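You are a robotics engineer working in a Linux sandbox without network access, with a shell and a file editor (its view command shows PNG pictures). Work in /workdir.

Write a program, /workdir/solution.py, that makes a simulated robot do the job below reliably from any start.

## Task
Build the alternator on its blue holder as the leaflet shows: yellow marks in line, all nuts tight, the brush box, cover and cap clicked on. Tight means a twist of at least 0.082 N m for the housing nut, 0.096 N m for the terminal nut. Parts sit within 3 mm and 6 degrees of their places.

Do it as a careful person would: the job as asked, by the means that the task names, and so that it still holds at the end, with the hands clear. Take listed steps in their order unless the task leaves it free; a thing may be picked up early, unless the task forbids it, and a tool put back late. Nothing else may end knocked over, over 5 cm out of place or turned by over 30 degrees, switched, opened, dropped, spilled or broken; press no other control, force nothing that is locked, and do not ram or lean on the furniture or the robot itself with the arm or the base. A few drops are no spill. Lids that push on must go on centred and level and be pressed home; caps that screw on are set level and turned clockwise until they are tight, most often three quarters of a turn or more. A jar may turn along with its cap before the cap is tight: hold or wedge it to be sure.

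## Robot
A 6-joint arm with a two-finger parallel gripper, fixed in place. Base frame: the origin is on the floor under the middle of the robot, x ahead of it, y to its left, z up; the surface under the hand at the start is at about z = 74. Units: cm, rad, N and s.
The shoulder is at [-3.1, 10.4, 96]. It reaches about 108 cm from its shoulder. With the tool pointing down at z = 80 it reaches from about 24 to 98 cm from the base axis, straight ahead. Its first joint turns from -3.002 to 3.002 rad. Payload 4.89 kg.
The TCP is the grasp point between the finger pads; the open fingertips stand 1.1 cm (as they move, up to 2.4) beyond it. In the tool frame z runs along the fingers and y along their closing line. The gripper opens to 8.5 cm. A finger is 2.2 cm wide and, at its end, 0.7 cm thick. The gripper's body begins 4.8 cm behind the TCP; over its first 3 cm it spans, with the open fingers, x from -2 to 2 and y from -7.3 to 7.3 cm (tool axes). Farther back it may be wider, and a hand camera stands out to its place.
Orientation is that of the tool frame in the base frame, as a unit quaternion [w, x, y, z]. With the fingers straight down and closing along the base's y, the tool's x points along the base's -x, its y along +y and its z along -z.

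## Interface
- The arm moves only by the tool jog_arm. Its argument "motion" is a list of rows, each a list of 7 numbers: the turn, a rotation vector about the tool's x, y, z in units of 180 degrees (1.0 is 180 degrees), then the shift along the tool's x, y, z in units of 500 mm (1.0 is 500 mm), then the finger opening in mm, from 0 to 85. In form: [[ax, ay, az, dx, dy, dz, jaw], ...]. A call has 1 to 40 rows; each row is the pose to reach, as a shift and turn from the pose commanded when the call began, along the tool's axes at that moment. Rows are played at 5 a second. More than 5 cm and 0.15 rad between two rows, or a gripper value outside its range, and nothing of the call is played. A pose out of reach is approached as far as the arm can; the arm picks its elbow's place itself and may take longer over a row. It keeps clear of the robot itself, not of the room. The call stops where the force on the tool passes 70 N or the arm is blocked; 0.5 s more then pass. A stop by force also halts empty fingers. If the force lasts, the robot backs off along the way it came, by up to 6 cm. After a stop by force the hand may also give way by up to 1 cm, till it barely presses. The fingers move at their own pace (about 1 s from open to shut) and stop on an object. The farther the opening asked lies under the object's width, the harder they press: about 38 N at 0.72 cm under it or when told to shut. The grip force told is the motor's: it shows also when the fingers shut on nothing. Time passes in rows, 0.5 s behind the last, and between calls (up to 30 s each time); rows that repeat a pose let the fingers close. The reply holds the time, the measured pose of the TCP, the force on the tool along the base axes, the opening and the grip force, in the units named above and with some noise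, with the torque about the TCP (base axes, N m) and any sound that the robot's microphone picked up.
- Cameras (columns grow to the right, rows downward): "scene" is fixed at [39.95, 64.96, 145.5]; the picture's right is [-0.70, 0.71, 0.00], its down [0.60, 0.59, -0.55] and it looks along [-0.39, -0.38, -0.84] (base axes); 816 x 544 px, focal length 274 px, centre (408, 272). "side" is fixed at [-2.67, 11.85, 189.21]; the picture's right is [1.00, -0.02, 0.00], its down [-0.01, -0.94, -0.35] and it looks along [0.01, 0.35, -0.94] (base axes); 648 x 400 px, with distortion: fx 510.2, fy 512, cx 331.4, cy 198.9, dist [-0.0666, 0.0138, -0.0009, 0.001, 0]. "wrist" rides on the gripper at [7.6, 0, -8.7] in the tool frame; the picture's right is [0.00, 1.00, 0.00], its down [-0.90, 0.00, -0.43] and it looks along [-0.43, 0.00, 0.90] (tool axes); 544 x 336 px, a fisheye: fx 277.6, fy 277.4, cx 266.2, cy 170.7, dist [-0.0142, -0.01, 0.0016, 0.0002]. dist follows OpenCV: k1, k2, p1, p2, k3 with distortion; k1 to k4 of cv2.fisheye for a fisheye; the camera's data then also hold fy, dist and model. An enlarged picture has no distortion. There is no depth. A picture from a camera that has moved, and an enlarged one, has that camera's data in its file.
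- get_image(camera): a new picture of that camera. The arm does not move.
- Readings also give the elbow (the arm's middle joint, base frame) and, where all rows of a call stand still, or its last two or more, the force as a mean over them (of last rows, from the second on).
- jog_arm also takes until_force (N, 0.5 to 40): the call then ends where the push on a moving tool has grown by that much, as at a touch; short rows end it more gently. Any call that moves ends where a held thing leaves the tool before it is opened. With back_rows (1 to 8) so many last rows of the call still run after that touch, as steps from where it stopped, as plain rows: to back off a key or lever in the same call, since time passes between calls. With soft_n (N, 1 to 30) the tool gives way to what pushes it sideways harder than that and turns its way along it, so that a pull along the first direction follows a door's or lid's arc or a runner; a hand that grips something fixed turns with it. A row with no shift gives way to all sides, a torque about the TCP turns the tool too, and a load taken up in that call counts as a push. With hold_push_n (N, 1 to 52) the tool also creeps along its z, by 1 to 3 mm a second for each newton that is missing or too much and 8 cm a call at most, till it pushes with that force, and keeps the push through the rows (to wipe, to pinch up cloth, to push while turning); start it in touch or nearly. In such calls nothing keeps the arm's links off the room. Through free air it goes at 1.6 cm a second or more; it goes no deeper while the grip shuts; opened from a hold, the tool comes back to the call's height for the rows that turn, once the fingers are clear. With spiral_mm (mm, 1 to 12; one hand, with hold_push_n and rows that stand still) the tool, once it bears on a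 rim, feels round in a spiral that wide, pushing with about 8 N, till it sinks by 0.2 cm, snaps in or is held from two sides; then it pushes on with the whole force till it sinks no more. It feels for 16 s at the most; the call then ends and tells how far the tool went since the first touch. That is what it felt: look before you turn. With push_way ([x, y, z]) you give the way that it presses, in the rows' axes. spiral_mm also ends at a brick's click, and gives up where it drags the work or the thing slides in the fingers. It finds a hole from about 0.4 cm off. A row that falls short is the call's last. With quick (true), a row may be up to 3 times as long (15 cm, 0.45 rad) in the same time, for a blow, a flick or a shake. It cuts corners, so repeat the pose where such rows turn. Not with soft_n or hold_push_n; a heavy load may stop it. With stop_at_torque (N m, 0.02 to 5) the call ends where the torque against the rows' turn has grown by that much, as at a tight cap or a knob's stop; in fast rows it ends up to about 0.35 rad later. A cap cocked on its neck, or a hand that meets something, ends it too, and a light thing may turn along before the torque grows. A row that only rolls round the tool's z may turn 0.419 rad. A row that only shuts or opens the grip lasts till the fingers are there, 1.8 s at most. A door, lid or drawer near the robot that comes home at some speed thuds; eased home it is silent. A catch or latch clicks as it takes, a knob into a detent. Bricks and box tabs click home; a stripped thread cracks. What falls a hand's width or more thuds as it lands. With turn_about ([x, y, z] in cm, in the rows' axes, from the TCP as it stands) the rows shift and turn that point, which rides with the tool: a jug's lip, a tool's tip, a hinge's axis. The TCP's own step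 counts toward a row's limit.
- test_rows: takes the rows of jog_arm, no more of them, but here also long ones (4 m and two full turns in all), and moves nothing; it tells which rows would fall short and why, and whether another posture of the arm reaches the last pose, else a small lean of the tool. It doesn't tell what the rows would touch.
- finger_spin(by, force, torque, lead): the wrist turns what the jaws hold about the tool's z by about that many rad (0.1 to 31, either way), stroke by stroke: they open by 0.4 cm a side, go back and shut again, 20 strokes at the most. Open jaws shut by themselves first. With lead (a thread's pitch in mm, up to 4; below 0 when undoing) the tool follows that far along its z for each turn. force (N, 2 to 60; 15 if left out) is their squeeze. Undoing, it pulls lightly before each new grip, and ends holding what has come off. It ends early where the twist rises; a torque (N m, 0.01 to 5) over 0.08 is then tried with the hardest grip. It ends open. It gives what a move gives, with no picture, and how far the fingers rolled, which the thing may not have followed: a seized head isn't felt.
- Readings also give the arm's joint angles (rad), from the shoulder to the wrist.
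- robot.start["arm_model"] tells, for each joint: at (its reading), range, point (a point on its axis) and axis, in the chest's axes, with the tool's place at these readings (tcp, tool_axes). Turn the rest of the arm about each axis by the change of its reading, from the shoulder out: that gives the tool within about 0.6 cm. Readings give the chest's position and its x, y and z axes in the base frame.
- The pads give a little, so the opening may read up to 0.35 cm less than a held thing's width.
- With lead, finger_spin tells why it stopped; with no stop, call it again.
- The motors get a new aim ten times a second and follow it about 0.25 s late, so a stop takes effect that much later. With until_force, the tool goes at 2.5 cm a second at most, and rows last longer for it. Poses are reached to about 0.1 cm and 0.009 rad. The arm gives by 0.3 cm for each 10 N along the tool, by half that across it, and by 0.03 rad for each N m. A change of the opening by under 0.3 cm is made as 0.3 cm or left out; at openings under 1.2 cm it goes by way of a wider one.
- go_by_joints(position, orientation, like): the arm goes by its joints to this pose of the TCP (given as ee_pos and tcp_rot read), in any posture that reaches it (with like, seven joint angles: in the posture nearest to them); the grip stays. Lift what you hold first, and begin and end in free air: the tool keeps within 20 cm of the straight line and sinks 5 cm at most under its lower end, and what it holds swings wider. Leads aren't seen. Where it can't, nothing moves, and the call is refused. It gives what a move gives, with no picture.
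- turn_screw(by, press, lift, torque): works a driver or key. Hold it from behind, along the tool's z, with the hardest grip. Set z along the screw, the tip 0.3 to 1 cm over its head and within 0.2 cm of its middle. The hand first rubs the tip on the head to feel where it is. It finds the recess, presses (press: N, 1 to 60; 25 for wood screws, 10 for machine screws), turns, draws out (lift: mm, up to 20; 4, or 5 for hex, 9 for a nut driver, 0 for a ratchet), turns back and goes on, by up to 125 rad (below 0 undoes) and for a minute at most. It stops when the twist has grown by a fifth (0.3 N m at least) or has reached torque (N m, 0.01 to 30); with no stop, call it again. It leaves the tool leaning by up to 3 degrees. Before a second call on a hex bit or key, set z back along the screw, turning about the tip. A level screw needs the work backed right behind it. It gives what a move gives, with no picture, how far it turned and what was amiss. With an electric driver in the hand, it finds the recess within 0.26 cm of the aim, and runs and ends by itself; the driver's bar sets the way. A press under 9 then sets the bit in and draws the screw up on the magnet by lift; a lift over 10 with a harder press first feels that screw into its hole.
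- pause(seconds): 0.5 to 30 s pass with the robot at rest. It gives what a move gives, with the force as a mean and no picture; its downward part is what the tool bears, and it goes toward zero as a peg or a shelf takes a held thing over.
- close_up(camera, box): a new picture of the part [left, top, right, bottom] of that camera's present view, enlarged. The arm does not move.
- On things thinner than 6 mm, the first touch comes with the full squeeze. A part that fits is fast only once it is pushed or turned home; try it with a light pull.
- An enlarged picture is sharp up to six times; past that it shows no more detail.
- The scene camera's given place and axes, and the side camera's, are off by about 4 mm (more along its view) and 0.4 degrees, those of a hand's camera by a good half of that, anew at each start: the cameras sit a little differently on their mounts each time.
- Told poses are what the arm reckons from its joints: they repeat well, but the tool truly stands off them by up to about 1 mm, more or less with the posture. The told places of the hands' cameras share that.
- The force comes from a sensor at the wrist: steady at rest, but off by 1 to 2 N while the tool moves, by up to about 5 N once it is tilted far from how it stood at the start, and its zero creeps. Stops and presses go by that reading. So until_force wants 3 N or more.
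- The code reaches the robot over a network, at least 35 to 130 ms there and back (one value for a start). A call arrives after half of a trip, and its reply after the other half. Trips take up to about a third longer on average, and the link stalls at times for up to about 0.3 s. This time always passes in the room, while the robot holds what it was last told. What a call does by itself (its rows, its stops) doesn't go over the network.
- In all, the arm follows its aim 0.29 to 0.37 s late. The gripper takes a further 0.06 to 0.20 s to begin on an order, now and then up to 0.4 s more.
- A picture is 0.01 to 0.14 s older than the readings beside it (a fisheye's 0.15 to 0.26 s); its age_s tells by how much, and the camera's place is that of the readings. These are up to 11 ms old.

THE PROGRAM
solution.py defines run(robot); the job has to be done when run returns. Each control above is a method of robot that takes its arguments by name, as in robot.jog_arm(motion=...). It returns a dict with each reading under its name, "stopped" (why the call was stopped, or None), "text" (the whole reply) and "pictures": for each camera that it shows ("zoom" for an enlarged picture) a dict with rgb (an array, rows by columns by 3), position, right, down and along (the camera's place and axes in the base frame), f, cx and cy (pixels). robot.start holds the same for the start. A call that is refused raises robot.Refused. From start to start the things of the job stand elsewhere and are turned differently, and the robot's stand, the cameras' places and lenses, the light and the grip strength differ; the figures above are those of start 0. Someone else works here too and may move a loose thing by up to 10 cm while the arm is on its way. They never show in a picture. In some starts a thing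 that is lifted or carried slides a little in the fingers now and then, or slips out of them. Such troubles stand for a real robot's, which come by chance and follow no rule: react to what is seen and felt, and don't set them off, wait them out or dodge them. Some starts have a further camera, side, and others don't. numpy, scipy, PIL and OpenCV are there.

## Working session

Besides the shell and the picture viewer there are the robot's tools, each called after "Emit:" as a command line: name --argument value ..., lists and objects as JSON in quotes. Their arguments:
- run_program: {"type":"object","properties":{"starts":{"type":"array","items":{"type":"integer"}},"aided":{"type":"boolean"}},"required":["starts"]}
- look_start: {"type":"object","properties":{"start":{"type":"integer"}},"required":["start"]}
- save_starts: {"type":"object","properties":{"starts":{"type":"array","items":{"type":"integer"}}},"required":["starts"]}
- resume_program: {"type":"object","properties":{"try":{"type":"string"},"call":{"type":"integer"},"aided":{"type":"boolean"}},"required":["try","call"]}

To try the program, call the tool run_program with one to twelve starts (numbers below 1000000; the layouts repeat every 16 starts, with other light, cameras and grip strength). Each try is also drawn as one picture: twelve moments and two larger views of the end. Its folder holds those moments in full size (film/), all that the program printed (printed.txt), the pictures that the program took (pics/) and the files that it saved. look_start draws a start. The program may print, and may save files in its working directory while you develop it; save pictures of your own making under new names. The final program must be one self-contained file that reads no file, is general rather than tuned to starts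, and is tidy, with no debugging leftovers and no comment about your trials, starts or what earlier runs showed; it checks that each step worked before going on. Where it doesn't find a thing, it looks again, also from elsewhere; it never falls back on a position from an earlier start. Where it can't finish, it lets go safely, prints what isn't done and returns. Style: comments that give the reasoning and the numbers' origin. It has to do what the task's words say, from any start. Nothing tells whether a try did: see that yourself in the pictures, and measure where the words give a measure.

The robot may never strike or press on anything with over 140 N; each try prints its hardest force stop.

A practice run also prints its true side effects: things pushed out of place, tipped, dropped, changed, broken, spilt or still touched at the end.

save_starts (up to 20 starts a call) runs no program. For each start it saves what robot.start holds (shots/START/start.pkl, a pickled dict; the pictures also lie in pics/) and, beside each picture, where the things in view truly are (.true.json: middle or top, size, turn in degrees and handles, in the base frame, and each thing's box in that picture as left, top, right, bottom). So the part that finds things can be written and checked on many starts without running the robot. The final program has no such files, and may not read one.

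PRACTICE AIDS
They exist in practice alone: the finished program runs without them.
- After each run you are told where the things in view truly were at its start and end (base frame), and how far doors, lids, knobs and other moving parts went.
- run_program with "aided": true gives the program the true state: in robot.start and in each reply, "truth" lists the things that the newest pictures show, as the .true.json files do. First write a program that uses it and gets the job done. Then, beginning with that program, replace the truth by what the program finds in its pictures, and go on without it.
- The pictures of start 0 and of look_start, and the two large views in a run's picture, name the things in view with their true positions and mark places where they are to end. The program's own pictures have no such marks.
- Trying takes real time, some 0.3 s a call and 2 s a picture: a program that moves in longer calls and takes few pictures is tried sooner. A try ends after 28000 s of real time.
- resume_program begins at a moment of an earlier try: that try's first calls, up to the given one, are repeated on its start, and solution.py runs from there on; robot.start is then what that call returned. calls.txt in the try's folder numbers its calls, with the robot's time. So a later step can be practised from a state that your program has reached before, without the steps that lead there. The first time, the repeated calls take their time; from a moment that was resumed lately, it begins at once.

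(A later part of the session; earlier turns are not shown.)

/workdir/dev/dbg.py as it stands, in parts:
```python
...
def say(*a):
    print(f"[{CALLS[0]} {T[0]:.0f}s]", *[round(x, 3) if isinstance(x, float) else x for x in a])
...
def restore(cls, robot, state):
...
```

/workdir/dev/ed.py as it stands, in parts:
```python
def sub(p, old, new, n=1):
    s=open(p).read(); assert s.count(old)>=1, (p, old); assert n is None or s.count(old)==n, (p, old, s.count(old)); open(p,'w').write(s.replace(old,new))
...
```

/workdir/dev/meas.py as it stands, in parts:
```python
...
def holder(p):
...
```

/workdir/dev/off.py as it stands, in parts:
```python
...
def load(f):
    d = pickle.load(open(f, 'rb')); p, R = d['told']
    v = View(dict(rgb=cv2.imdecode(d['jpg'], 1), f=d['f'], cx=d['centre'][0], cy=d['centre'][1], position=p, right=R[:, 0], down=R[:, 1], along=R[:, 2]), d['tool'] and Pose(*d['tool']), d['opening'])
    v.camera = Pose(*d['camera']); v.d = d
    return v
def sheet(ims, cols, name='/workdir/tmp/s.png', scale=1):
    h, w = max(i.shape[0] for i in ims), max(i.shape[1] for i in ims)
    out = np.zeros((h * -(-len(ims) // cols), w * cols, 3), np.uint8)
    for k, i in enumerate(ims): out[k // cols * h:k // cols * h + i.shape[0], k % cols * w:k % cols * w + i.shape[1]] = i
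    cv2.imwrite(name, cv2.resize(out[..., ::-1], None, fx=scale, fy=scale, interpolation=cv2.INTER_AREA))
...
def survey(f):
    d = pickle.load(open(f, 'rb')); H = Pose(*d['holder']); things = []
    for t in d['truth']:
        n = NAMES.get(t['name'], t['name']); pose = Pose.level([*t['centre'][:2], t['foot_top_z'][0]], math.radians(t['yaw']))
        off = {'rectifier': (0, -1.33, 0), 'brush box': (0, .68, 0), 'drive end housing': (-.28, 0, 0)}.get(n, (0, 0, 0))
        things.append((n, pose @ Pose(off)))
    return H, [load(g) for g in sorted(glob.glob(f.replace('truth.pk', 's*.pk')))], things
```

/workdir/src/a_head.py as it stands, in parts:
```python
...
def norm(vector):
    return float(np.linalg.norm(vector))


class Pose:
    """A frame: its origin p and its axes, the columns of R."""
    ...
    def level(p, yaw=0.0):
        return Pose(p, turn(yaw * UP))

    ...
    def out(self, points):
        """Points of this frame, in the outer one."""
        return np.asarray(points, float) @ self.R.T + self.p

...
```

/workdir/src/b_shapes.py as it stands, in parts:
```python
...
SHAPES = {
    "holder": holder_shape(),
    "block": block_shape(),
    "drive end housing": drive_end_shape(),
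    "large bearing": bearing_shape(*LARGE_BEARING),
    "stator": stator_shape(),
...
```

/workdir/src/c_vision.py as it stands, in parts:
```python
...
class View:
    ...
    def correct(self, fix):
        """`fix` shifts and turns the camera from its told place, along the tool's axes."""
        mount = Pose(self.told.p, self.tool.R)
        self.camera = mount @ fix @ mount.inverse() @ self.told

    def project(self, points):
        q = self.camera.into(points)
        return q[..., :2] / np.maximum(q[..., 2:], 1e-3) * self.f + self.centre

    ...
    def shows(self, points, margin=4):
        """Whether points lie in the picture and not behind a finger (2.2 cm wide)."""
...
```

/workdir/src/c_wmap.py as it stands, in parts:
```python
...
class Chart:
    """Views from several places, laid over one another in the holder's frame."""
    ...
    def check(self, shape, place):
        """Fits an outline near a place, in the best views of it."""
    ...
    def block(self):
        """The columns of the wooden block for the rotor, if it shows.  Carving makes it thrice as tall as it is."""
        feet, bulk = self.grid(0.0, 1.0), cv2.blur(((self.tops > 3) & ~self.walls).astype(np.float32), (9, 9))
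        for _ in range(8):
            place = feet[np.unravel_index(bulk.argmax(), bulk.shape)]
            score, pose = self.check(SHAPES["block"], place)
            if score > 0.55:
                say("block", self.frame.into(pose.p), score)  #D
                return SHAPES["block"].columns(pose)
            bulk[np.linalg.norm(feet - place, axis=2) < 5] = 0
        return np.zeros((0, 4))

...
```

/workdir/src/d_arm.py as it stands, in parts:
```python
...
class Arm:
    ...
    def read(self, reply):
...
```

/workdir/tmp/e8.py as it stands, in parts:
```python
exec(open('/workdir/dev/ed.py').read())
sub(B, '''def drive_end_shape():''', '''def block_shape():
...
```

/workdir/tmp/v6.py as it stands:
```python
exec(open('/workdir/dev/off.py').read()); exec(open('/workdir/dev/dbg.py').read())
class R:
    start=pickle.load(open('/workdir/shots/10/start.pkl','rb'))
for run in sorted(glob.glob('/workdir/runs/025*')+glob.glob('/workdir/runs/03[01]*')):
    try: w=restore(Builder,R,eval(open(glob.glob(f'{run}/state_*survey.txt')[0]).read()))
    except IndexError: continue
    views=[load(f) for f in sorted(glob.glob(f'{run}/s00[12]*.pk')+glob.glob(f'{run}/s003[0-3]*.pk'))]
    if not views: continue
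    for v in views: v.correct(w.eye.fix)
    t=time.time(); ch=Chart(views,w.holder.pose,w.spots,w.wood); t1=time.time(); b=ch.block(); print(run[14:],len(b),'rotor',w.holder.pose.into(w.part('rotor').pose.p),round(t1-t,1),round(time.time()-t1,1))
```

```bash
cd /workdir; cat src/g_hand.py
```

```text
# ------------------------------------------------------------------------------------------
# Handling: taking a part, carrying it and setting it down
# ------------------------------------------------------------------------------------------

class Gone(Trouble):
    """The part is not where it was."""


class Choice:
    """One way to take a part, and the hand's path from there if it has to be stood up."""

    def __init__(self, pose, grip, in_part, lean):
        self.pose, self.grip, self.lean = pose, grip, lean
        self.hand, self.over = pose @ in_part, pose @ in_part.raised(1.5)
        self.wide = round(grip.width + grip.spare, 1)
        self.tipping = []


class Handler(Scout):
    def __init__(self, robot):
        super().__init__(robot)
        self.grip = self.in_camera = self.held_support = None

    def look_at(self, part, pose, margin):
        return self.eye.look(pose.out(part.shape.middle), part.shape.size + margin)

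    def finished(self):
        """The room that the alternator will take up."""
        return np.vstack([SHAPES[name].columns(self.holder.pose.raised(SEATS[name][0]))
                          for name in ("drive end housing", "slip ring housing", "cover")])

    def room(self, hand, points, columns):
        """How near hand and arm come to anything at a pose; below zero if the arm cannot take it."""
        arm = self.arm
        # With its wrist nearer than 33 cm, the arm comes close to the robot's body.
        cramped = max(0.0, 33 - arm.polar(hand.out([0, 0, -24.2]))[0])
        if not arm.reaches(hand) or cramped > 4:
            return -1.0
        links = arm.links(hand)
        return min(gap(hand.out(points), columns), gap(links, columns), links[:, 2].min() - self.bench - 1.0,
                   1.3 - 0.2 * cramped)

    def tipping(self, shape, choice, columns):
        """The path on which the hand stands a toppled part up, and the room along it."""
        in_part = (choice.pose @ shape.rest).inverse() @ choice.hand
        points = hand_points(choice.wide, 1.5)
        clear = np.where(points[:, 2] < -2, 1.0, 0.15)      # of the bench, for knuckles and fingertips
        options = [(-1.0, [])]
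        # The heavy rotor should pivot on its foot; where there is no room for that, the foot is dragged.
        for drag in (0.0, 0.5, 1.0):
            path = []
            for tilt in np.linspace(shape.tilt, 0.0, 2 + int(shape.tilt / 0.09))[1:]:
                hand = choice.pose @ shape.leaning(tilt) @ in_part
                rise = max(0.25, (self.bench + clear - hand.out(points)[:, 2]).max())
                path.append(hand.shifted(drag * (choice.hand.p - hand.p) * [1, 1, 0] + rise * UP))
            stands = shape.upright.columns(path[-1] @ in_part.inverse())
            # A small part falls by the last rise when it is let go; after more than 1.3 cm it might tumble.
            if rise < 1.3 and gap(np.c_[stands[:, :2], np.full(len(stands), self.bench)], columns) > 0.7:
                options.append((min(self.room(hand, points, columns) for hand in path[::-3]) - 0.2 * drag, path))
        return max(options, key=lambda option: option[0])

    def choices(self, part, seats=None, columns=None):
        """The ways to take a part, best first.  With seats: only those, from above, that can build it in."""
        arm, shape, perched, found = self.arm, part.shape, self.perched(part), []
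        if seats and shape.tilt:
            return []
        columns = self.columns(but=part) if columns is None else columns
        loose = np.vstack([self.others] + [other.columns() for other in self.standing(part) if not other.built])
        grips, leans = part.grips(), (0.0, 0.2, -0.2, 0.4, -0.4, 0.6, -0.6, 0.8, -0.8, 0.95)
        for grip in grips[:1] if seats else grips:
            for yaw, lean in itertools.product(grip.yaws, leans[:1] if seats else leans):
                in_part, points = grip.hand(yaw, lean), hand_points(round(grip.width + grip.spare, 1))
                if perched:     # then other things may also be in the way of the fingers' closing
                    points = np.vstack([points, hand_points(grip.width)])
                # Knuckles and camera must clear the bench.
                if part.in_the_way(grip, in_part.out(points)) or in_part.out(points[points[:, 2] < -2])[:, 2].min() < 1.5:
                    continue
                if seats and not any(arm.reaches(seat @ in_part) and gap((seat @ in_part).out(points), loose) > 0.5
                                     for seat in seats):
                    continue
                for pose in part.alike():
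                    choice = Choice(pose, grip, in_part, lean)
                    room = self.room(choice.hand, points, columns) if arm.reaches(choice.hand.raised(8)) else -1.0
                    if room > (0.45 if seats else 0.1):
                        merit = room - 1.2 * abs(lean)
                        # A hand that leans towards a toppled part's top leans the other way once that stands.
                        after = abs(shape.tilt - lean * math.cos(yaw))
                        tips = shape.tilt and after < 1.3 and not perched
                        further, path = self.tipping(shape, choice, columns) if tips else (0, [])
                        if further > 0.1:
                            merit, choice.tipping = 3.0 + min(room, further) - 1.2 * max(abs(lean), after), path
                        found.append((merit - 0.1 * abs(arm.roll(choice.hand) - arm.roll(arm.tool)), choice))
        return [choice for _, choice in sorted(found, key=lambda entry: -entry[0])]

    def choose(self, part, seats):
        """The best way that the arm can get to, with the path to where the hand begins to feel its way in."""
        for choice in self.choices(part, seats)[:4 if seats else 12]:
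            stage = self.drawn_back(choice.over, choice.wide)
            self.arm.jaw = choice.wide
            path = self.plan(stage, then=[choice.hand] + choice.tipping)
            if path:
                return choice, path
        return None, None

    def inspect(self, part, hand):
        """Measures a loose part closely, with the hand turned as it will be to take it."""
        arm, shape, foot = self.arm, part.shape, part.pose.p * [1, 1, 0] + self.bench * UP
        arm.jaw = WIDE_OPEN
        # Seen from nearly straight above, an error in height does not shift the part.
        distance = 3.5 + 1.2 * shape.size + shape.height - shape.middle[2]
        turned = arm.rolled(hand.p, math.copysign(2.7, arm.roll(hand)), hand.R[:, 2])
        goals = [self.drawn_back(Pose(part.pose.out(shape.middle), R) @ Pose((-aside, 0, -distance)))
                 for R in (hand.R, turned.R) for aside in (6.5 - 0.5 * shape.size, 1.0, -2.0)]
        near = sorted(goals, key=lambda goal: norm(goal.p - hand.p) > distance + 12)
        if not self.go_to_any(near):
            raise GiveUp(f"the arm cannot get to the {part.name}")
        arm.rest()
        views = [self.look_at(part, part.pose, 1.5)]
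        score, pose = find(shape, views, foot, 1.5)
        note("look", part, pose, views[0], score)  #D
        # Upright, a small part's outline fits by 0.9 or more; the rotor's, with its claws, by about 0.65.
        if part.name in TOPPLED and (shape.tilt or score < (0.56 if part.name == "rotor" else 0.75)):
            # A second view, from a little aside, tells how it lies.
            if self.go_to_any([self.drawn_back(arm.aim @ Pose((0, aside, 0))) for aside in (4.5, -4.5)]):
                arm.rest()
                views.append(self.look_at(part, part.pose, 1.5))
            score, pose, shape = max(((*find(shape, views, foot, 1.5), shape) for shape in postures(part.name)),
                                     key=lambda entry: entry[0])
            note(f"look2_{shape.tilt:.1f}", type("P", (), dict(name=part.name, shape=shape)), pose, views[-1], score)  #D
        if score < 0.5:
            part.missed.append(part.pose.p)
            raise Gone(f"the {part.name} is not where it was")
        part.shape, part.pose = shape, pose

    def take(self, part, seats=None):
        """Takes a part up, and turns it upright if it has toppled.  Returns the way it did, if there was one."""
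        arm = self.arm
        choice, path = self.choose(part, seats)
        perched = self.perched(part)    # then it has just been measured from two sides
        for _ in range(2 * bool(choice and not perched)):
            self.inspect(part, choice.hand)
            choice, path = self.choose(part, seats)
            if not choice or not seats or abs(arm.roll(choice.hand) - arm.roll(arm.tool)) < 0.6:
                break
        if not choice:
            return None
        grip, hand, stage = choice.grip, choice.hand, path[-1]
        arm.follow(path)
        if not (arm.feel(choice.over, 6.0, 0.5) if choice.lean else True) or not arm.feel(hand, 6.0, 0.45):
            arm.move(stage, 1.0)
            raise Trouble(f"the fingers touched something at the {part.name}")
        arm.fingers(grip.width - HARD_GRIP)
        say("gripped", part.name, arm.opening, arm.force, arm.tool.p - hand.p, "lean", choice.lean)  #D
        # The pads give a little; on nothing, the fingers would shut by all that was asked.
        if not -0.4 < arm.opening - grip.width < 0.25 + abs(choice.lean):
            arm.fingers(max(choice.wide, arm.opening + 0.6))
            arm.move(stage, 1.5)
            raise Trouble(f"the fingers did not get the {part.name}")
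        view = self.look_at(part, choice.pose, 0.6)
        slack = (0.04, 0.2, part.shape.on_bench[2] / 2, 0.005, 0.005, 0.05)     # the fingers have centred it
        pose = fit(part.shape, choice.pose, [view], slack, axes=arm.tool.R)
        note("grip", part, pose, view, support(part.shape, pose, view), arm.tool.inverse() @ choice.pose, arm.tool.inverse() @ pose)  #D
        if choice.tipping:
            part.shape, pose = SHAPES[part.name], pose @ part.shape.rest
        self.held, self.grip = part, grip
        self.note_hold(pose, view)
        if perched:
            # It may be cocked on a stud or in a bore, so it is levelled as it begins to rise.
            level = Pose.level(pose.p + (0.8 + part.shape.size * pose.tilt / 2) * UP, pose.yaw)
            arm.follow(arm.line(arm.aim, self.hand_for(level), 0.3, 0.04))
            arm.move(arm.aim.raised(lift_needed(level.out(part.shape.underside()), self.columns())), 1.0)
        else:
            arm.follow(choice.tipping or arm.line(arm.aim, choice.over, 0.6) + arm.line(choice.over, stage, 1.5))
        if not self.holding():
            raise Trouble(f"the {part.name} did not come along")
        return choice

    def holding(self):
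        return self.held and self.arm.opening > self.grip.width - 0.5

    def note_hold(self, pose, view):
        self.in_hand, self.in_camera = self.arm.tool.inverse() @ pose, view.camera.inverse() @ pose
        self.held_support = support(self.held.shape, pose, view)

    def check_hand(self):
        """Looks whether the held part has slid, and measures it anew if so."""
        shape, tool = self.held.shape, self.arm.tool
        view = self.look_at(self.held, tool @ self.in_hand, 1.0)
        pose = old = view.camera @ self.in_camera
        score = support(shape, pose, view)
        if score < 0.85 * self.held_support:
            # Between the pads it can only sink, shift along them and swing; a round grip may also turn.
            for swing, sunk in itertools.product((0.0, 0.15, -0.15), np.arange(0.0, 1.7, 0.2)):
                guess = (tool @ Pose(R=turn([0, swing, 0])) @ tool.inverse() @ old).raised(-sunk)
                slid = fit(shape, guess, [view], (0.08, 0.02, 0.2, 0.005, 0.04, 0.04), axes=tool.R)
                if support(shape, slid, view) > score + 0.03:
                    pose, score = slid, support(shape, slid, view)
        note("hand", self.held, pose, view, score, tool.inverse() @ old, tool.inverse() @ pose)  #D
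        if score < 0.6 * self.held_support:
            raise Trouble(f"the {self.held.name} no longer sits as it did in the fingers")
        self.note_hold(pose, view)

    def hand_for(self, seat):
        return seat @ self.in_hand.inverse()

    def depth(self, seat):
        """How far the held part still stands over a seat."""
        return (self.arm.tool @ self.in_hand).p[2] - seat.p[2]

    def let_go(self, spare=None):
        self.held.pose, self.held = self.arm.tool @ self.in_hand, None
        self.arm.fingers(self.grip.width + (spare or self.grip.spare))

    def withdraw(self):
        """Straight up, clear of everything."""
        self.arm.move(self.drawn_back(self.arm.aim.raised(1.5), self.arm.jaw), 1.5)

    def free_places(self, part):
        """Level poses on the bench within easy reach, with room all round, the nearest first."""
        arm = self.arm
        columns = np.vstack([self.columns(but=part), self.finished()])
        spots = self.spots[[42 < arm.polar(spot)[0] < 80 for spot in self.spots]]
        room = (cdist(spots[:, :2], columns[:, :2]) - columns[:, 2]).min(1) - min(part.shape.size, 6.0)
        here = arm.tool @ self.in_hand
        for k in np.argsort(0.05 * np.linalg.norm(spots - here.p, axis=1) - np.minimum(room, 6.0))[:6]:
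            swing = arm.polar(spots[k])[1] - arm.polar(here.p)[1]
            for extra in (0.0, 0.8, -0.8, 1.6, -1.6):
                yield Pose.level([*spots[k, :2], self.bench], here.yaw + swing + extra)

    def stand(self, place):
        """Lowers the held part on to the bench beneath it and lets go.  Tells whether it got there."""
        arm, part = self.arm, self.held
        arm.rest()
        with contextlib.suppress(Trouble):
            self.check_hand()
        hand = self.hand_for(place)
        arm.move(hand.raised(1.6), 0.7)
        arm.feel(hand.raised(-0.5), 4.0, 0.2)
        say("set down", part.name, place.p, self.depth(place))  #D
        if self.depth(place) > 1.4:
            arm.move(hand.raised(4.0), 1.0)
            return False
        self.let_go()
        part.pose = Pose.level([*part.pose.p[:2], self.bench], part.pose.yaw)
        self.withdraw()
        return True

    def set_down(self, seats=None):
        """Sets the held part down in a free place where it can be stood up, or taken for those seats."""
        part = self.held
        for place in self.free_places(part):
            hand, part.pose = self.hand_for(place), place
            if self.room(hand.raised(1.0), hand_points(round(self.arm.opening + 1.5, 1)), self.columns()) < 0.5:
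                continue
            if part.shape.tilt and not any(choice.tipping for choice in self.choices(part)):
                continue
            if seats and not part.shape.tilt and not self.choices(part, seats):
                continue
            if self.go_to_any([hand.raised(3.0)]) and self.stand(place):
                return
        raise GiveUp(f"there is no place to set the {part.name} down")

    def shift(self, part, seats):
        """Stands a toppled part up, or brings a part from an awkward place to a free one."""
        choice = self.take(part)
        if not choice:
            raise GiveUp(f"the fingers cannot get at the {part.name}")
        here = self.arm.tool @ self.in_hand
        if not (choice.tipping and self.stand(Pose.level([*here.p[:2], self.bench], here.yaw))):
            self.set_down(seats)
```

```bash
cd /workdir; cat src/h_job.py; cat dev/b.sh dev/dbg.py
```

```text
# ------------------------------------------------------------------------------------------
# The job
# ------------------------------------------------------------------------------------------

SEATED = 0.22           # of the 3 mm that a part may be off
PITCH = 0.125
FLAT = PI / 3           # from one flat of a nut to the next
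STUD_TIP = Shape(0.06, 0).ring(0.2, 0.0).wall(0.283, -1.2, -0.2).solid(0.283, -1.5, -0.1)
STUD_TOP, TERMINAL_TOP = 13.4, 18.47
NUT_PLAY = 0.8          # the fingers open this much wider than a nut, to pass its corners
TIGHT = {"housing nut": 0.082, "terminal nut": 0.096}       # N m, as the task asks
TWIST_MARGIN = 0.07     # a reading errs by 0.012 N m, and the thread's own friction is 0.01
SNUG = 0.09             # while the hand rolls, the reading's noise reaches 0.05


class Builder(Handler):
    def __init__(self, robot):
        super().__init__(robot)
        self.stack = None       # the frame in which the seats lie

    def part(self, name):
        """The loose part of that name that is nearest to the hand."""
        loose = [part for part in self.parts if part.name == name and not part.built]
        return min(loose, key=lambda part: norm(part.pose.p - self.arm.tool.p) if part.pose else math.inf)

    def seats(self, name, at=None):
        height, place, yaws, _ = SEATS[name]
        at = place if at is None else at
        if yaws is None:
            # A nut is set on with the hand as far back as it may roll, for a long first stroke.
            p = self.stack.out([*at, height])
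            return [Pose.level(p, hand_yaw(self.arm.rolled(p, self.sweep(at)[0])) - PI / 2)]
        return [self.stack @ Pose.level((*at, height), yaw) for yaw in yaws]

    def sweep(self, at):
        """How far the hand may roll either way at a nut."""
        way = TERMINAL - at
        if not 0.1 < norm(way) < 4.0:
            return -2.65, 2.65
        # Beside the terminal stud, only the hand's narrow side clears it, and by 30 degrees at most.
        p, yaw = self.stack.out([*at, 15.0]), self.stack.yaw + math.atan2(way[1], way[0])
        middle = min((self.arm.roll(hand_pose(p, yaw + flip)) for flip in (0, PI)), key=abs)
        return middle - FLAT / 2, middle + FLAT / 2

    def make_room(self):
        """Moves the parts aside that stand where the alternator will, or that it would hem in."""
        finished = self.finished()
        for name in SEATS:
            for part in self.standing():
                if part.name == name != "drive end housing" and norm(part.pose.p - self.holder.pose.p) < 25:
                    seats = self.seats(name, STUDS[0] if name == "housing nut" else None)
                    own = part.columns()
                    near = (cdist(own[:, :2], finished[:, :2]) - own[:, 2:3] - finished[:, 2]).min()
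                    # The hand that puts in the first parts needs 5 cm beside the housing, below the rotor's top.
                    if near < (5.0 if part.shape.height > 8 else 1.0) or not self.choices(
                            part, seats, np.vstack([self.columns(but=part), finished])):
                        say("make room", name, near)  #D
                        self.persist(part, functools.partial(self.shift, part, seats))

    def persist(self, part, step):
        """Does a step, and after a trouble sorts things out and does it again."""
        for _ in range(6):
            try:
                if not part.pose:
                    self.search_for(part)
                return step()
            except Trouble as trouble:
                print(f"Trying again: {trouble}.")
                self.recover(part, trouble)
        raise GiveUp(f"the {part.name} would not go in")

    def recover(self, part, trouble):
        arm = self.arm
        arm.rest(1.0)
        if self.holding():
            self.put_back()
        elif self.held:
            self.let_go()
            self.withdraw()
            self.search_for(part)
        else:
            arm.fingers(max(arm.jaw, arm.opening + NUT_PLAY * part.built))
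            self.withdraw()
            if isinstance(trouble, Gone) or part.pose and self.perched(part) and not part.built:
                self.search_for(part)

    def put_back(self):
        """Draws the held part off the stack, if it is there, and stands it on the bench."""
        arm = self.arm
        if norm((arm.tool.p - self.holder.pose.p)[:2]) < 7:
            height, _, _, above = SEATS[self.held.name]
            arm.move(arm.aim.raised(max(0.0, above - self.depth(self.holder.pose.raised(height)))), 1.0)
        self.set_down()

    def fetch(self, part, seats):
        """Takes a part so that it can be built in.  If need be, it is first moved or stood up."""
        for _ in range(4):
            if self.take(part, seats):
                return
            self.shift(part, seats)
        raise GiveUp(f"the fingers cannot get at the {part.name}")

    def bring(self, part, seats):
        """Fetches a part and holds it over the handiest of its like seats."""
        arm, above = self.arm, SEATS[part.name][3]
        arm.snapped = False
        self.fetch(part, seats)
        loose = np.vstack([self.others] + [other.columns() for other in self.standing() if not other.built])

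        def merit(seat):
            hand = self.hand_for(seat)
            return (arm.reaches(hand), min(gap(hand.out(hand_points(round(arm.opening + 1.5, 1))), loose), 1.5)
                    - 0.1 * abs(arm.roll(hand) - arm.roll(arm.tool)))

        seat = max(seats, key=merit)
        self.go(self.hand_for(seat).raised(above + 1.0))
        arm.rest()
        self.check_hand()
        arm.move(self.hand_for(seat).raised(above), 0.5)
        return seat

    def sight(self, seat, at, height):
        """Shifts a seat by as much as the stud under the held part stands off its place."""
        tip = Pose(self.stack.out([*at, height]))
        view = self.eye.look(tip.p - 0.5 * UP, 1.5)
        seen = fit(STUD_TIP, tip, [view], (0.15, 0.15, 0.01, 0, 0, 0))
        note("stud", type("P", (), dict(name="stud", shape=STUD_TIP)), seen, view, support(STUD_TIP, seen, view), tip, seen)  #D
        if support(STUD_TIP, seen, view) > 0.5 and norm(seen.p - tip.p) < 0.3:
            seat = seat.shifted((seen.p - tip.p) * [1, 1, 0])
        self.arm.move(self.hand_for(seat).raised(height - self.stack.into(seat.p)[2] + 0.5), 0.5)
        return seat

    def lower(self, seat, short=0.0):
        """Lowers the held part until it rests, at most `short` over the seat."""
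        arm = self.arm
        arm.feel(self.hand_for(seat).raised(-0.4), 6.0, 0.3)
        st(self, "lowered", seat)  #D
        if self.depth(seat) > short + SEATED:
            with contextlib.suppress(Trouble):      # it may be home, and only have slid in the fingers
                self.check_hand()
        if self.depth(seat) > short + SEATED:
            arm.press(10.0, spiral_mm=3)
            st(self, "spiral", seat)  #D
            arm.feel(arm.aim.raised(-self.depth(seat) - 0.4), 6.0, 0.3)
            st(self, "lowered", seat)  #D
        if self.depth(seat) > short + SEATED:
            raise Trouble(f"the {self.held.name} stopped {self.depth(seat):.1f} cm short of its seat")

    def push(self, part, seat, force):
        """Presses on the part's middle with the shut fingers."""
        arm = self.arm
        top = max(z for x, y, _, z in part.shape.bulk if x == y == 0)
        hand = Pose(seat.p + (top + tip_reach(0)) * UP, hand_pose(seat.p, hand_yaw(arm.tool)).R)
        arm.move(hand.raised(2.0), 1.0)
        arm.fingers(0.0)
        arm.feel(hand.raised(-0.4), 4.0, 0.2)
        arm.press(force, 8)
        st(self, "pushed"); say("   over seat", arm.tool.p[2] - hand.p[2], arm.heard)  #D
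        arm.move(hand.raised(2.0), 1.0)

    def measure(self, part, seat):
        """Looks at a part on the stack from two places.  Tells how well its outline then fits."""
        arm, views = self.arm, []
        self.withdraw()
        arm.jaw = WIDE_OPEN
        hand = hand_pose(seat.p + (part.shape.height + 4.5 + 1.2 * part.shape.size) * UP, hand_yaw(arm.tool))
        for back in (3, -5):
            self.go(self.drawn_back(hand.shifted(back * hand.R[:, 0])))
            arm.rest()
            views.append(self.look_at(part, seat, 1.2))
        # A fit that begins at the seat could latch on to the wrong edges of a part that stands high.
        poses = [fit(part.shape, seat.raised(high), views, (0.1, 0.1, 0.3, 0.02, 0.02, 0.03)) for high in (0, 0.3, 0.6, 0.9)]
        scores = [mean_support(part.shape, pose, views) for pose in poses]
        best = int(np.argmax(np.array(scores) + [0.05, 0, 0, 0]))
        pose = part.pose = poses[best]
        for k, view in enumerate(views): note(f"ver{k}", part, pose, view, support(part.shape, pose, view), quiet=True)  #D
        say("CONFIRM", part.name, self.holder.pose.into(pose.p), "off", pose.p - seat.p, f"tilt {pose.tilt:.3f} yaw {wrap(pose.yaw - seat.yaw):.3f} sup", np.array(scores))  #D
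        return scores[best]

    def confirm(self, part, seat):
        """Checks that a part sits within the 3 mm and 6 degrees allowed."""
        score, pose = self.measure(part, seat), part.pose
        off = pose.p - seat.p
        if score < 0.25 or norm(off[:2]) > 0.3 or abs(off[2]) > 0.33 or norm(rotvec(pose.R @ seat.R.T)) > 0.1:
            raise Trouble(f"the {part.name} does not sit right")
        part.built = True

    def set_in(self, part, short=0.0):
        """Brings a part to rest at most `short` over its seat.  One that has fallen in by itself stays there."""
        seats, grip = self.seats(part.name), GRIPS[part.name][0]
        homes = [seat for seat in seats if norm((part.pose.p - seat.p)[:2]) < 0.25
                 and -0.3 < part.pose.p[2] - seat.p[2] < short + SEATED and part.pose.tilt + part.shape.tilt < 0.08
                 and (not part.shape.period or abs(wrap(part.pose.yaw - seat.yaw)) < 0.1)]
        for seat in homes:
            if self.go_to_any([self.drawn_back(seat @ grip.hand(yaw)) for yaw in grip.yaws]):
                return seat
        seat = self.bring(part, seats)
        if part.name in ("rectifier", "bush", "cap"):
            seat = self.sight(seat, TERMINAL, TERMINAL_TOP)
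        self.lower(seat, short)
        return seat

    def lay(self, part):
        """A part that goes in by its weight."""
        seat = self.set_in(part)
        if self.held:
            self.let_go()
        self.confirm(part, seat)
        if part.name == "slip ring housing":
            # It has a millimetre of play on the studs, and carries all that follows.
            self.stack = Pose.level([*part.pose.p[:2], self.bench], part.pose.yaw)

    def rock(self, part):
        """Levels the large bearing, which swivels in its seat like a ball in a cup, by drawing its high edge down."""
        arm, pose, seats = self.arm, part.pose, self.seats(part.name)
        *_, radius, height = part.shape.bulk[0]
        uphill = heading(math.atan2(-pose.R[1, 2], -pose.R[0, 2]))
        edge = pose.out([0, 0, height]) + radius * (math.cos(pose.tilt) * uphill + math.sin(pose.tilt) * UP)
        hands = [hand_pose(edge + (tip_reach(0) + 1.5) * UP, seat.yaw) for seat in seats]
        arm.fingers(0.0)
        if not self.go_to_any([self.drawn_back(hand, 0.0) for hand in sorted(hands, key=lambda hand: abs(arm.roll(hand)))]):
            raise Trouble(f"the arm cannot get to the {part.name}")
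        arm.feel(Pose(edge + (tip_reach(0) - 0.5) * UP, arm.aim.R), 4.0, 0.3)
        st(self, "on edge"); say(edge)  #D
        end = arm.aim.shifted((seats[0].p + radius * uphill - edge) * [1, 1, 0])
        arm.play(arm.line(arm.aim, end, 0.08) + [end] * 8, hold_push_n=8.0)
        st(self, "rocked")  #D
        arm.move(arm.aim.raised(4.0), 1.0)
        return seats[0]

    def sink(self, part):
        """The large bearing: the fingers meet its seat's rim 0.75 cm before it is home."""
        if part.pose.tilt > 0.08 and norm((part.pose.out(part.shape.middle) - self.stack.p)[:2]) < 1.2:
            seat = self.rock(part)
        else:
            seat = self.set_in(part, 0.75)
        if self.held:
            self.let_go(0.6)
        self.push(part, seat, 15.0)
        self.confirm(part, seat)

    def click(self, part):
        """A part that snaps on."""
        arm = self.arm
        seat = self.set_in(part, 0.5)
        if self.held:
            arm.press(20.0, 8)
            st(self, "pressed", seat)  #D
            arm.move(arm.aim.raised(0.03 * arm.force[2]))
            self.let_go(0.8)
        for force in (35.0, 50.0):      # the cover takes about 28 N
            if not arm.snapped:
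                self.push(part, seat, force)
        if not arm.snapped:
            raise Trouble(f"the {part.name} did not click")
        self.confirm(part, seat)

    def nut_hand(self, nut):
        """The hand on two of a nut's flats, rolled back as far as it may be."""
        grip = GRIPS[nut.name][0]
        hand = Pose.level(nut.pose.p, nut.pose.yaw) @ grip.hand(grip.yaws[0])
        low = self.sweep(nut.stud)[0] - 0.1
        return self.arm.rolled(hand.p, low + (self.arm.roll(hand) - low) % FLAT)

    def get_onto(self, nut):
        """Lowers the open fingers round a nut on its stud."""
        hand = self.nut_hand(nut)
        self.arm.jaw = GRIPS[nut.name][0].width + NUT_PLAY
        self.go(self.drawn_back(hand, self.arm.jaw))
        if not self.arm.feel(hand, 6.0, 0.45):
            raise Trouble(f"the fingers touched something at the {nut.name}")

    def regrip(self, nut):
        width = GRIPS[nut.name][0].width
        if not self.arm.regrip(self.nut_hand(nut), width + NUT_PLAY, width - HARD_GRIP) or self.arm.opening < width - 0.4:
            raise Trouble(f"the fingers lost the {nut.name}")

    def turn_nut(self, nut, angle, **how):
        """One stroke, of that angle at most.  Tells whether it went all the way."""
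        arm = self.arm
        start = arm.roll(arm.tool)
        through = arm.stroke(min(angle, self.sweep(nut.stud)[1] - arm.roll(arm.aim)), **how)
        z = nut.pose.p[2] - PITCH * (arm.roll(arm.tool) - start) / (2 * PI)
        nut.pose = Pose.level([*nut.pose.p[:2], max(z, self.bench + SEATS[nut.name][0])], hand_yaw(arm.tool) - PI / 2)
        say(f"  stroke {arm.roll(arm.tool) - start:.2f} z {z - self.bench:.3f} w {arm.opening} F", arm.force, "T", arm.torque[2], arm.stopped[:40], arm.heard)  #D
        return through

    def start_nut(self, nut, stud):
        """Sets a nut on a stud and gives it a first turn, with a light push so that the thread takes."""
        top = TERMINAL_TOP if nut.name == "terminal nut" else STUD_TOP
        seat = self.sight(self.bring(nut, self.seats(nut.name, stud)), stud, top)
        # It slips over the stud's point and rests on the thread, 0.65 cm below the tip.
        self.lower(seat, top - 0.6 - SEATS[nut.name][0])
        nut.pose, nut.stud, nut.built, self.held = seat.raised(self.depth(seat)), stud, True, None
        self.turn_nut(nut, 2 * PI, hold_push_n=4.0)

    def run_down(self, nut):
        """Turns a nut until it bears on its seat."""
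        arm, floor = self.arm, self.bench + SEATS[nut.name][0]
        if norm(arm.tool.p - self.nut_hand(nut).p) > 0.6:
            self.get_onto(nut)
        low, high = self.sweep(nut.stud)
        turns, bears = (nut.pose.p[2] - floor) / PITCH + 2, False
        for _ in range(math.ceil(turns * 2 * PI / (high - low))):
            self.regrip(nut)
            bears = not self.turn_nut(nut, 2 * PI, stop_at_torque=SNUG) and nut.pose.p[2] < floor + 0.2
            if bears:
                break
        if not self.leave_nut(nut) or not bears:
            raise Trouble(f"the {nut.name} is not down yet")

    def leave_nut(self, nut):
        """Lets go of a nut and measures it.  Tells whether it is down on its seat."""
        axis, floor = nut.pose.p[:2], self.bench + SEATS[nut.name][0]
        self.arm.fingers(GRIPS[nut.name][0].width + NUT_PLAY)
        self.measure(nut, nut.pose)
        # The stud, as the nut was set on it, tells the axis better than these pictures do.
        nut.pose = Pose.level([*axis, max(floor, nut.pose.p[2] - 0.04)], nut.pose.yaw)
        return nut.pose.p[2] < floor + SEATED

    def tighten(self, nut):
        """Turns a nut on in small steps, until it stands the twist that makes it tight.  Tells how far it went."""
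        arm, width, wanted = self.arm, GRIPS[nut.name][0].width, TIGHT[nut.name] + TWIST_MARGIN
        self.get_onto(nut)
        zero = 0.0
        for _ in range(3):
            arm.rest()
            zero += arm.torque[2] / 3
        arm.fingers(width - HARD_GRIP)
        twists, turned = [0.0], 0.0
        while turned < 2 * PI:
            if arm.roll(arm.aim) > self.sweep(nut.stud)[1] - 0.05:
                self.regrip(nut)
            # On a nut that stands fast the twist grows by up to 0.8 N m a radian, so no step overshoots.
            step = max(0.05, 1.2 * (wanted - twists[-1]))
            self.turn_nut(nut, step)
            twists.append(arm.torque[2] - zero)
            turned += step
            # Where the flats have prised the fingers this far apart, they are about to slip over the corners.
            if min(twists[-2:]) > wanted or arm.opening > 1.1 * width and twists[-1] > wanted - TWIST_MARGIN / 2:
                say("tight", nut.name, zero, np.array(twists), turned)  #D
                nut.tight = True
                break
        if not self.leave_nut(nut) or not nut.tight:
            nut.tight = False
            raise Trouble(f"the {nut.name} is not tight yet")
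        return turned

    def fasten(self, name, studs):
        """All the nuts of a kind are run down before any is made tight."""
        nuts = []
        for stud in studs:
            nut = self.part(name)
            self.persist(nut, functools.partial(self.start_nut, nut, stud))
            self.persist(nut, functools.partial(self.run_down, nut))
            nuts.append(nut)
            checkpoint(self, name)  #D
        # A nut that still goes a good way draws the housing down, and may slacken those before it.
        for _ in range(3):
            turned = [self.persist(nut, functools.partial(self.tighten, nut)) for nut in nuts]
            if max(turned[1:], default=0.0) < 0.8:
                break

    def build(self):
        self.survey()
        self.stack, self.holder.built = self.holder.pose, True
        checkpoint(self, "survey")  #D
        self.make_room()
        self.assemble(SEATS)

    def assemble(self, names):
        for name in names:
            if name == "housing nut":
                self.fasten(name, [STUDS[k] for k in (0, 2, 1, 3)])     # crosswise
            elif name == "terminal nut":
                self.fasten(name, [TERMINAL])
            else:
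                step = {"large bearing": self.sink, "brush box": self.click, "cover": self.click,
                        "cap": self.click}.get(name, self.lay)
                part = self.part(name)
                self.persist(part, functools.partial(step, part))
            print(f"Done: {name}.")
            checkpoint(self, name)  #D

    def undone(self):
        return [part.name + (" (not tight)" if part.built else "") for part in self.parts
                if not part.built or part.name in TIGHT and not part.tight]

    def leave(self):
        """Sets down what the hand still holds, and takes the hand clear."""
        with contextlib.suppress(Trouble, GiveUp, self.robot.Refused):
            if self.held:
                self.put_back()
        with contextlib.suppress(Trouble, self.robot.Refused):
            if not self.held:
                self.arm.fingers(max(self.arm.jaw, self.arm.opening + 0.6))
            self.withdraw()
            self.arm.move(self.arm.aim.raised(5.0))


def run(robot):
    robot = Spy(robot)  #D
    builder = Builder(robot)
    try:
        builder.build()
        print("The alternator is built.")
    except (Trouble, GiveUp, robot.Refused) as reason:
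        print(f"Stopped, as {reason}.  Not done: {', '.join(builder.undone())}.")
    builder.leave()
#!/bin/bash
# dev/b.sh tail.py [state file]
cd /workdir; S=tmp/state.py; if [ -n "$2" ]; then (echo -n "STATE = "; cat $2; echo) > $S; else echo "STATE = None" > $S; fi
dev/mk.sh src/[a-y]_*.py dev/dbg.py $S $1; python3 -m py_compile solution.py 2>&1 | cut -c1-200
import pickle, base64, zlib, time
np.set_printoptions(suppress=True, precision=3, linewidth=160)
CALLS = [0]
T = [0.0]
def say(*a):
    print(f"[{CALLS[0]} {T[0]:.0f}s]", *[round(x, 3) if isinstance(x, float) else x for x in a])
def note(tag, part, pose, view, score, a=None, b=None, quiet=False):
    extra = ""
    if a is not None:
        extra = f"d={b.p - a.p} r={rotvec(b.R @ a.R.T)}"
    if not quiet: say(tag, part.name, pose.p, round(pose.yaw, 3), f"tilt {pose.tilt:.3f} sup {score:.2f}", extra)
    im = view.rgb.copy()
    pts, _, _ = visible_edges(part.shape, pose, view)
    for u in view.project(pts):
        cv2.circle(im, (int(round(u[0] * 8)), int(round(u[1] * 8))), 8, (0, 255, 0), -1, cv2.LINE_AA, 3)
    name = f"v{CALLS[0]:04d}_{tag}_{part.name.replace(' ', '')}"
    cv2.imwrite(name + ".jpg", im[::-1, ::-1, ::-1])
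    dump(name, view, pose=(pose.p, pose.R), part=part.name)
def dump(name, view, **kw):
    pickle.dump(dict(jpg=cv2.imencode(".png", view.rgb)[1], f=view.f, centre=view.centre, told=(view.told.p, view.told.R), camera=(view.camera.p, view.camera.R),
                     tool=view.tool and (view.tool.p, view.tool.R), opening=view.opening, **kw), open(name + ".pk", "wb"))
def snap(w, tag, point, radius):
    v = w.eye.look(point, radius); cv2.imwrite(f"v{CALLS[0]:04d}_{tag}.jpg", v.rgb[::-1, ::-1, ::-1]); dump(f"v{CALLS[0]:04d}_{tag}", v); return v
class Spy:
    def __init__(self, robot):
        self._r, self.start, self.Refused = robot, robot.start, robot.Refused
    def __getattr__(self, name):
        f = getattr(self._r, name)
        def call(**kw):
            r = f(**kw); CALLS[0] += 1; T[0] = r.get("time", T[0]); self.last = r
            with open("trace.pk", "ab") as h: pickle.dump((CALLS[0], name, kw, {k: v for k, v in r.items() if k not in ("pictures", "truth")}), h)
            for line in r["text"].split("\n"):
                if "sound" in line.lower() or "hear" in line.lower(): say("SOUND", line)
            return r
        return call
def flat(o):
    if isinstance(o, Pose): return ("Pose", o.p.tolist(), o.R.tolist())
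    if isinstance(o, np.ndarray): return ("arr", o.tolist(), o.shape)
    if isinstance(o, dict): return {k: flat(v) for k, v in o.items()}
    if isinstance(o, (list, tuple)): return [flat(v) for v in o]
    if isinstance(o, np.floating): return float(o)
    return o
def unflat(o):
    if isinstance(o, tuple) and o and o[0] == "Pose": return Pose(o[1], o[2])
    if isinstance(o, tuple) and o and o[0] == "arr": return np.array(o[1]).reshape(o[2])
    if isinstance(o, dict): return {k: unflat(v) for k, v in o.items()}
    if isinstance(o, list): return [unflat(v) for v in o]
    return o
def checkpoint(w, tag):
    w.arm.rest()
    skip = ("robot", "rng", "arm", "eye", "parts", "holder", "held", "shape", "grip")
    own = lambda o: flat({k: v for k, v in vars(o).items() if k not in skip})
    state = dict(w=own(w), arm=own(w.arm), eye=own(w.eye), parts=[own(p) for p in w.parts], calls=CALLS[0], holder=own(w.holder),
                 held=w.parts.index(w.held) if w.held else None, grip=GRIPS[w.held.name].index(w.grip) if w.held else None)
    open(f"state_{CALLS[0]:04d}_{tag.replace(' ', '')}.txt", "w").write(repr(state))
def restore(cls, robot, state):
    state = unflat(state)
    w = cls.__new__(cls); w.__dict__.update(state["w"]); w.robot = robot
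    w.arm = Arm.__new__(Arm); w.arm.__dict__.update(state["arm"]); w.arm.robot = robot
    w.eye = Eye.__new__(Eye); w.eye.__dict__.update(state["eye"]); w.eye.robot = robot; w.eye.arm = w.arm
    def make(d):
        p = Part(d["name"]); p.__dict__.update(d); return p
    w.parts = [make(d) for d in state["parts"]]
    w.holder = w.parts.pop(state["holder"]) if isinstance(state["holder"], int) else make(state["holder"])
    w.held = None if state["held"] is None else w.parts[state["held"]]
    w.grip = w.held and GRIPS[w.held.name][state["grip"]]
    CALLS[0] = state["calls"]; w.arm.snapped = False; w.arm.read(robot.start)
    return w
def st(w, tag, seat=None):
    a = w.arm
    say(tag, "depth %.3f" % w.depth(seat) if seat and w.held else "", "tips %.3f" % (a.tool.p[2] - tip_reach(a.opening) - w.bench), "F", a.force, "T", a.torque, "w", a.opening, a.stopped[:30], a.heard)
def B(w, name): return next(p for p in w.parts if p.name == name and p.built)
def true_of(robot, name):
    t = robot.get_image(camera="wrist").get("truth")
    t = t["things"] if isinstance(t, dict) else t
    return [(x["centre"], x.get("turn")) for x in t or [] if name in x["name"]]
```

```bash
cd /workdir; cat dev/off.py; ls shots; python3 - <<'E'
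import json,glob,math
for s in range(16):
    names={}
    for f in glob.glob(f'/workdir/shots/{s}/pics/*.true.json')+glob.glob(f'/workdir/shots/{s}/*.true.json'):
        t=json.load(open(f)); t=t['things'] if isinstance(t,dict) else t
        for x in t: names[x['name']]=x
    print(s,[ (n, x.get('centre') or x.get('top')) for n,x in names.items() if 'block' in n or 'holder' in n or 'rotor' in n])
E
```

```text
import pickle, glob, sys, time
for f in sorted(glob.glob('/workdir/src/[a-y]_*.py')): exec(open(f).read())
np.set_printoptions(suppress=True, precision=2, linewidth=170)
def load(f):
    d = pickle.load(open(f, 'rb')); p, R = d['told']
    v = View(dict(rgb=cv2.imdecode(d['jpg'], 1), f=d['f'], cx=d['centre'][0], cy=d['centre'][1], position=p, right=R[:, 0], down=R[:, 1], along=R[:, 2]), d['tool'] and Pose(*d['tool']), d['opening'])
    v.camera = Pose(*d['camera']); v.d = d
    return v
def sheet(ims, cols, name='/workdir/tmp/s.png', scale=1):
    h, w = max(i.shape[0] for i in ims), max(i.shape[1] for i in ims)
    out = np.zeros((h * -(-len(ims) // cols), w * cols, 3), np.uint8)
    for k, i in enumerate(ims): out[k // cols * h:k // cols * h + i.shape[0], k % cols * w:k % cols * w + i.shape[1]] = i
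    cv2.imwrite(name, cv2.resize(out[..., ::-1], None, fx=scale, fy=scale, interpolation=cv2.INTER_AREA))
RUNS = sorted(glob.glob('/workdir/runs/01[89]_*/truth.pk'), key=lambda f: int(f.split('start')[1].split('/')[0]))
NAMES = {'wound stator': 'stator', 'small rotor': 'rotor', 'bearing sleeve': 'sleeve', 'small rectifier': 'rectifier', 'blue regulator': 'regulator', 'terminal bush': 'bush', 'end cover': 'cover', 'terminal cap': 'cap'}
def survey(f):
    d = pickle.load(open(f, 'rb')); H = Pose(*d['holder']); things = []
    for t in d['truth']:
        n = NAMES.get(t['name'], t['name']); pose = Pose.level([*t['centre'][:2], t['foot_top_z'][0]], math.radians(t['yaw']))
        off = {'rectifier': (0, -1.33, 0), 'brush box': (0, .68, 0), 'drive end housing': (-.28, 0, 0)}.get(n, (0, 0, 0))
        things.append((n, pose @ Pose(off)))
    return H, [load(g) for g in sorted(glob.glob(f.replace('truth.pk', 's*.pk')))], things
0
1
10
11
12
13
14
15
2
3
4
5
6
7
8
9
0 [('small rotor', [-31.0, 52.9, 80.9])]
1 [('small rotor', [41.7, 55.2, 80.9])]
2 [('small rotor', [35.2, 8.5, 80.9])]
3 [('small rotor', [69.2, 11.8, 81.2])]
4 [('small rotor', [43.3, 39.0, 80.9])]
5 [('small rotor', [33.1, 66.3, 80.9])]
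6 [('small rotor', [47.7, 63.5, 80.9])]
7 [('small rotor', [57.7, 53.3, 80.9])]
8 [('small rotor', [51.1, -3.3, 80.9])]
9 [('small rotor', [69.2, 4.9, 80.9])]
10 [('small rotor', [49.2, 58.7, 80.9])]
11 [('small rotor', [65.8, 15.4, 80.9])]
12 [('small rotor', [29.2, 57.4, 80.9])]
13 [('small rotor', [42.1, 49.3, 80.9])]
14 [('small rotor', [54.2, 53.0, 80.9])]
15 [('small rotor', [20.4, 48.3, 80.9])]
```

```bash
cd /workdir; python3 tmp/v6.py 2>&1 | cut -c1-200
```

```text
[49 0s] block [-17.541   9.777   0.014] 1.0
025_start0 100 rotor [-33.539  -3.494  -0.   ] 0.9 0.2
[37 0s] block [56.486 11.306  0.004] 0.625
025_start1 100 rotor [-12.084   1.915   0.002] 0.9 0.4
[45 0s] block [-17.508   9.447   0.023] 0.997
025_start2 100 rotor [-20.791 -26.595  -0.003] 1.2 0.2
025_start3 0 rotor [-14.365   7.534   0.004] 1.0 0.4
[36 0s] block [-17.496   9.524   0.022] 1.0
030_start4 100 rotor [ 5.464 -8.529  0.012] 0.7 0.2
[39 0s] block [-17.485   9.65    0.02 ] 1.0
030_start5 100 rotor [-15.878  -1.295  -0.01 ] 0.7 0.2
[39 0s] block [-17.487   9.483   0.025] 1.0
030_start6 100 rotor [-8.74   6.882  0.052] 0.7 0.4
[37 0s] block [-17.484   9.552   0.026] 1.0
030_start7 100 rotor [-4.466  6.812  0.042] 0.8 0.2
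[42 0s] block [-17.506   9.477   0.027] 1.0
031_start10 100 rotor [-4.155  9.631  0.004] 0.9 0.2
[41 0s] block [-16.631   9.268   0.024] 0.915
031_start11 100 rotor [-22.858   3.968   0.042] 0.8 0.2
[44 0s] block [-17.517   9.449   0.033] 0.956
031_start8 100 rotor [ -9.226 -10.644  -0.023] 1.1 0.3
[42 0s] block [-17.512   9.855   0.021] 0.997
031_start9 100 rotor [2.586 7.395 0.072] 1.0 0.2
```

```bash
cd /workdir; cat > tmp/v7.py <<'E'
exec(open('/workdir/dev/off.py').read()); exec(open('/workdir/dev/dbg.py').read())
class R:
    start=pickle.load(open('/workdir/shots/10/start.pkl','rb'))
ims=[]
for run in ['/workdir/runs/025_start1','/workdir/runs/025_start3']:
    w=restore(Builder,R,eval(open(glob.glob(f'{run}/state_*survey.txt')[0]).read()))
    views=[load(f) for f in sorted(glob.glob(f'{run}/s00[12]*.pk')+glob.glob(f'{run}/s003[0-3]*.pk'))]
    for v in views: v.correct(w.eye.fix)
    ch=Chart(views,w.holder.pose,w.spots,w.wood)
    p=w.holder.pose.out([-17.5,9.5,0])
    print(ch.check(SHAPES['block'],p))
    vs=sorted([v for v in views if v.shows(p[None]+[0,0,3]).all()],key=lambda v:norm((v.camera.p-p)[:2]))[:3]
    for v in vs:
        im=v.rgb.copy(); pose=Pose.level(p,w.holder.pose.yaw)
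        for u in v.project(pose.out(SHAPES['block'].points)): cv2.circle(im,(int(u[0]),int(u[1])),1,(0,255,0),-1)
        ims.append(im)
sheet(ims,3,scale=0.7)
E
python3 tmp/v7.py
```

```text
(np.float64(0.9700958927472433), <__main__.Pose object at 0x7f40482cb3b0>)
(np.float64(0.39272061983744305), <__main__.Pose object at 0x7f404a74c590>)
```

View /workdir/tmp/s.png

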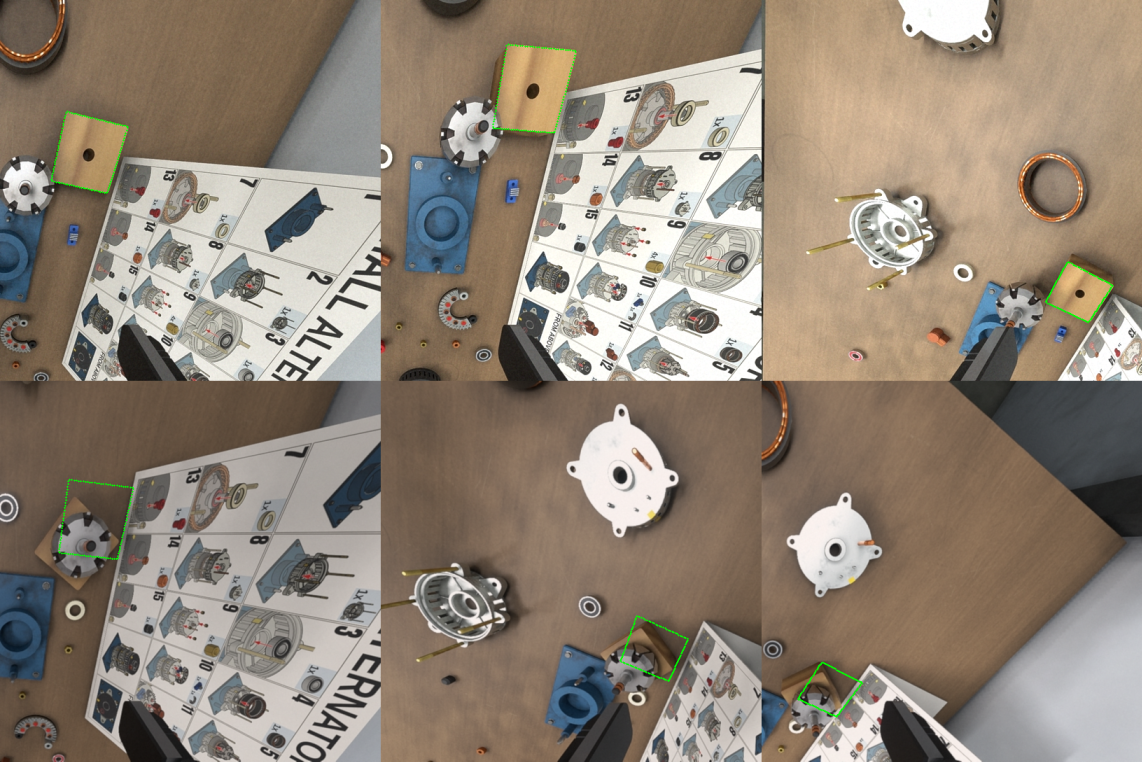

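```bash
cd /workdir; cat dev/ed.py; cat > tmp/e1.py <<'E'
exec(open('/workdir/dev/ed.py').read())
sub(W,"            if score > 0.55:\n                say(\"block\"","            if score > 0.8:\n                say(\"block\"")
E
python3 tmp/e1.py; python3 tmp/v6.py 2>&1 | cut -c1-120 | head -8
```

```text
def sub(p, old, new, n=1):
    s=open(p).read(); assert s.count(old)>=1, (p, old); assert n is None or s.count(old)==n, (p, old, s.count(old)); open(p,'w').write(s.replace(old,new))
def cut(p, start, end, new):
    s=open(p).read(); a=s.index(start); b=s.index(end,a) if end else len(s); open(p,'w').write(s[:a]+new+s[b:])
A,B,V,W,D,E,F,G,H=['/workdir/src/'+n+'.py' for n in 'a_head b_shapes c_vision c_wmap d_arm e_part f_scout g_hand h_job'.split()]
[49 0s] block [-17.541   9.777   0.014] 1.0
025_start0 100 rotor [-33.539  -3.494  -0.   ] 0.8 0.2
[37 0s] block [-17.556   9.561   0.019] 0.97
025_start1 100 rotor [-12.084   1.915   0.002] 0.8 0.3
[45 0s] block [-17.508   9.447   0.023] 0.997
025_start2 100 rotor [-20.791 -26.595  -0.003] 0.9 0.2
025_start3 0 rotor [-14.365   7.534   0.004] 0.7 0.4
[36 0s] block [-17.496   9.524   0.022] 1.0
```

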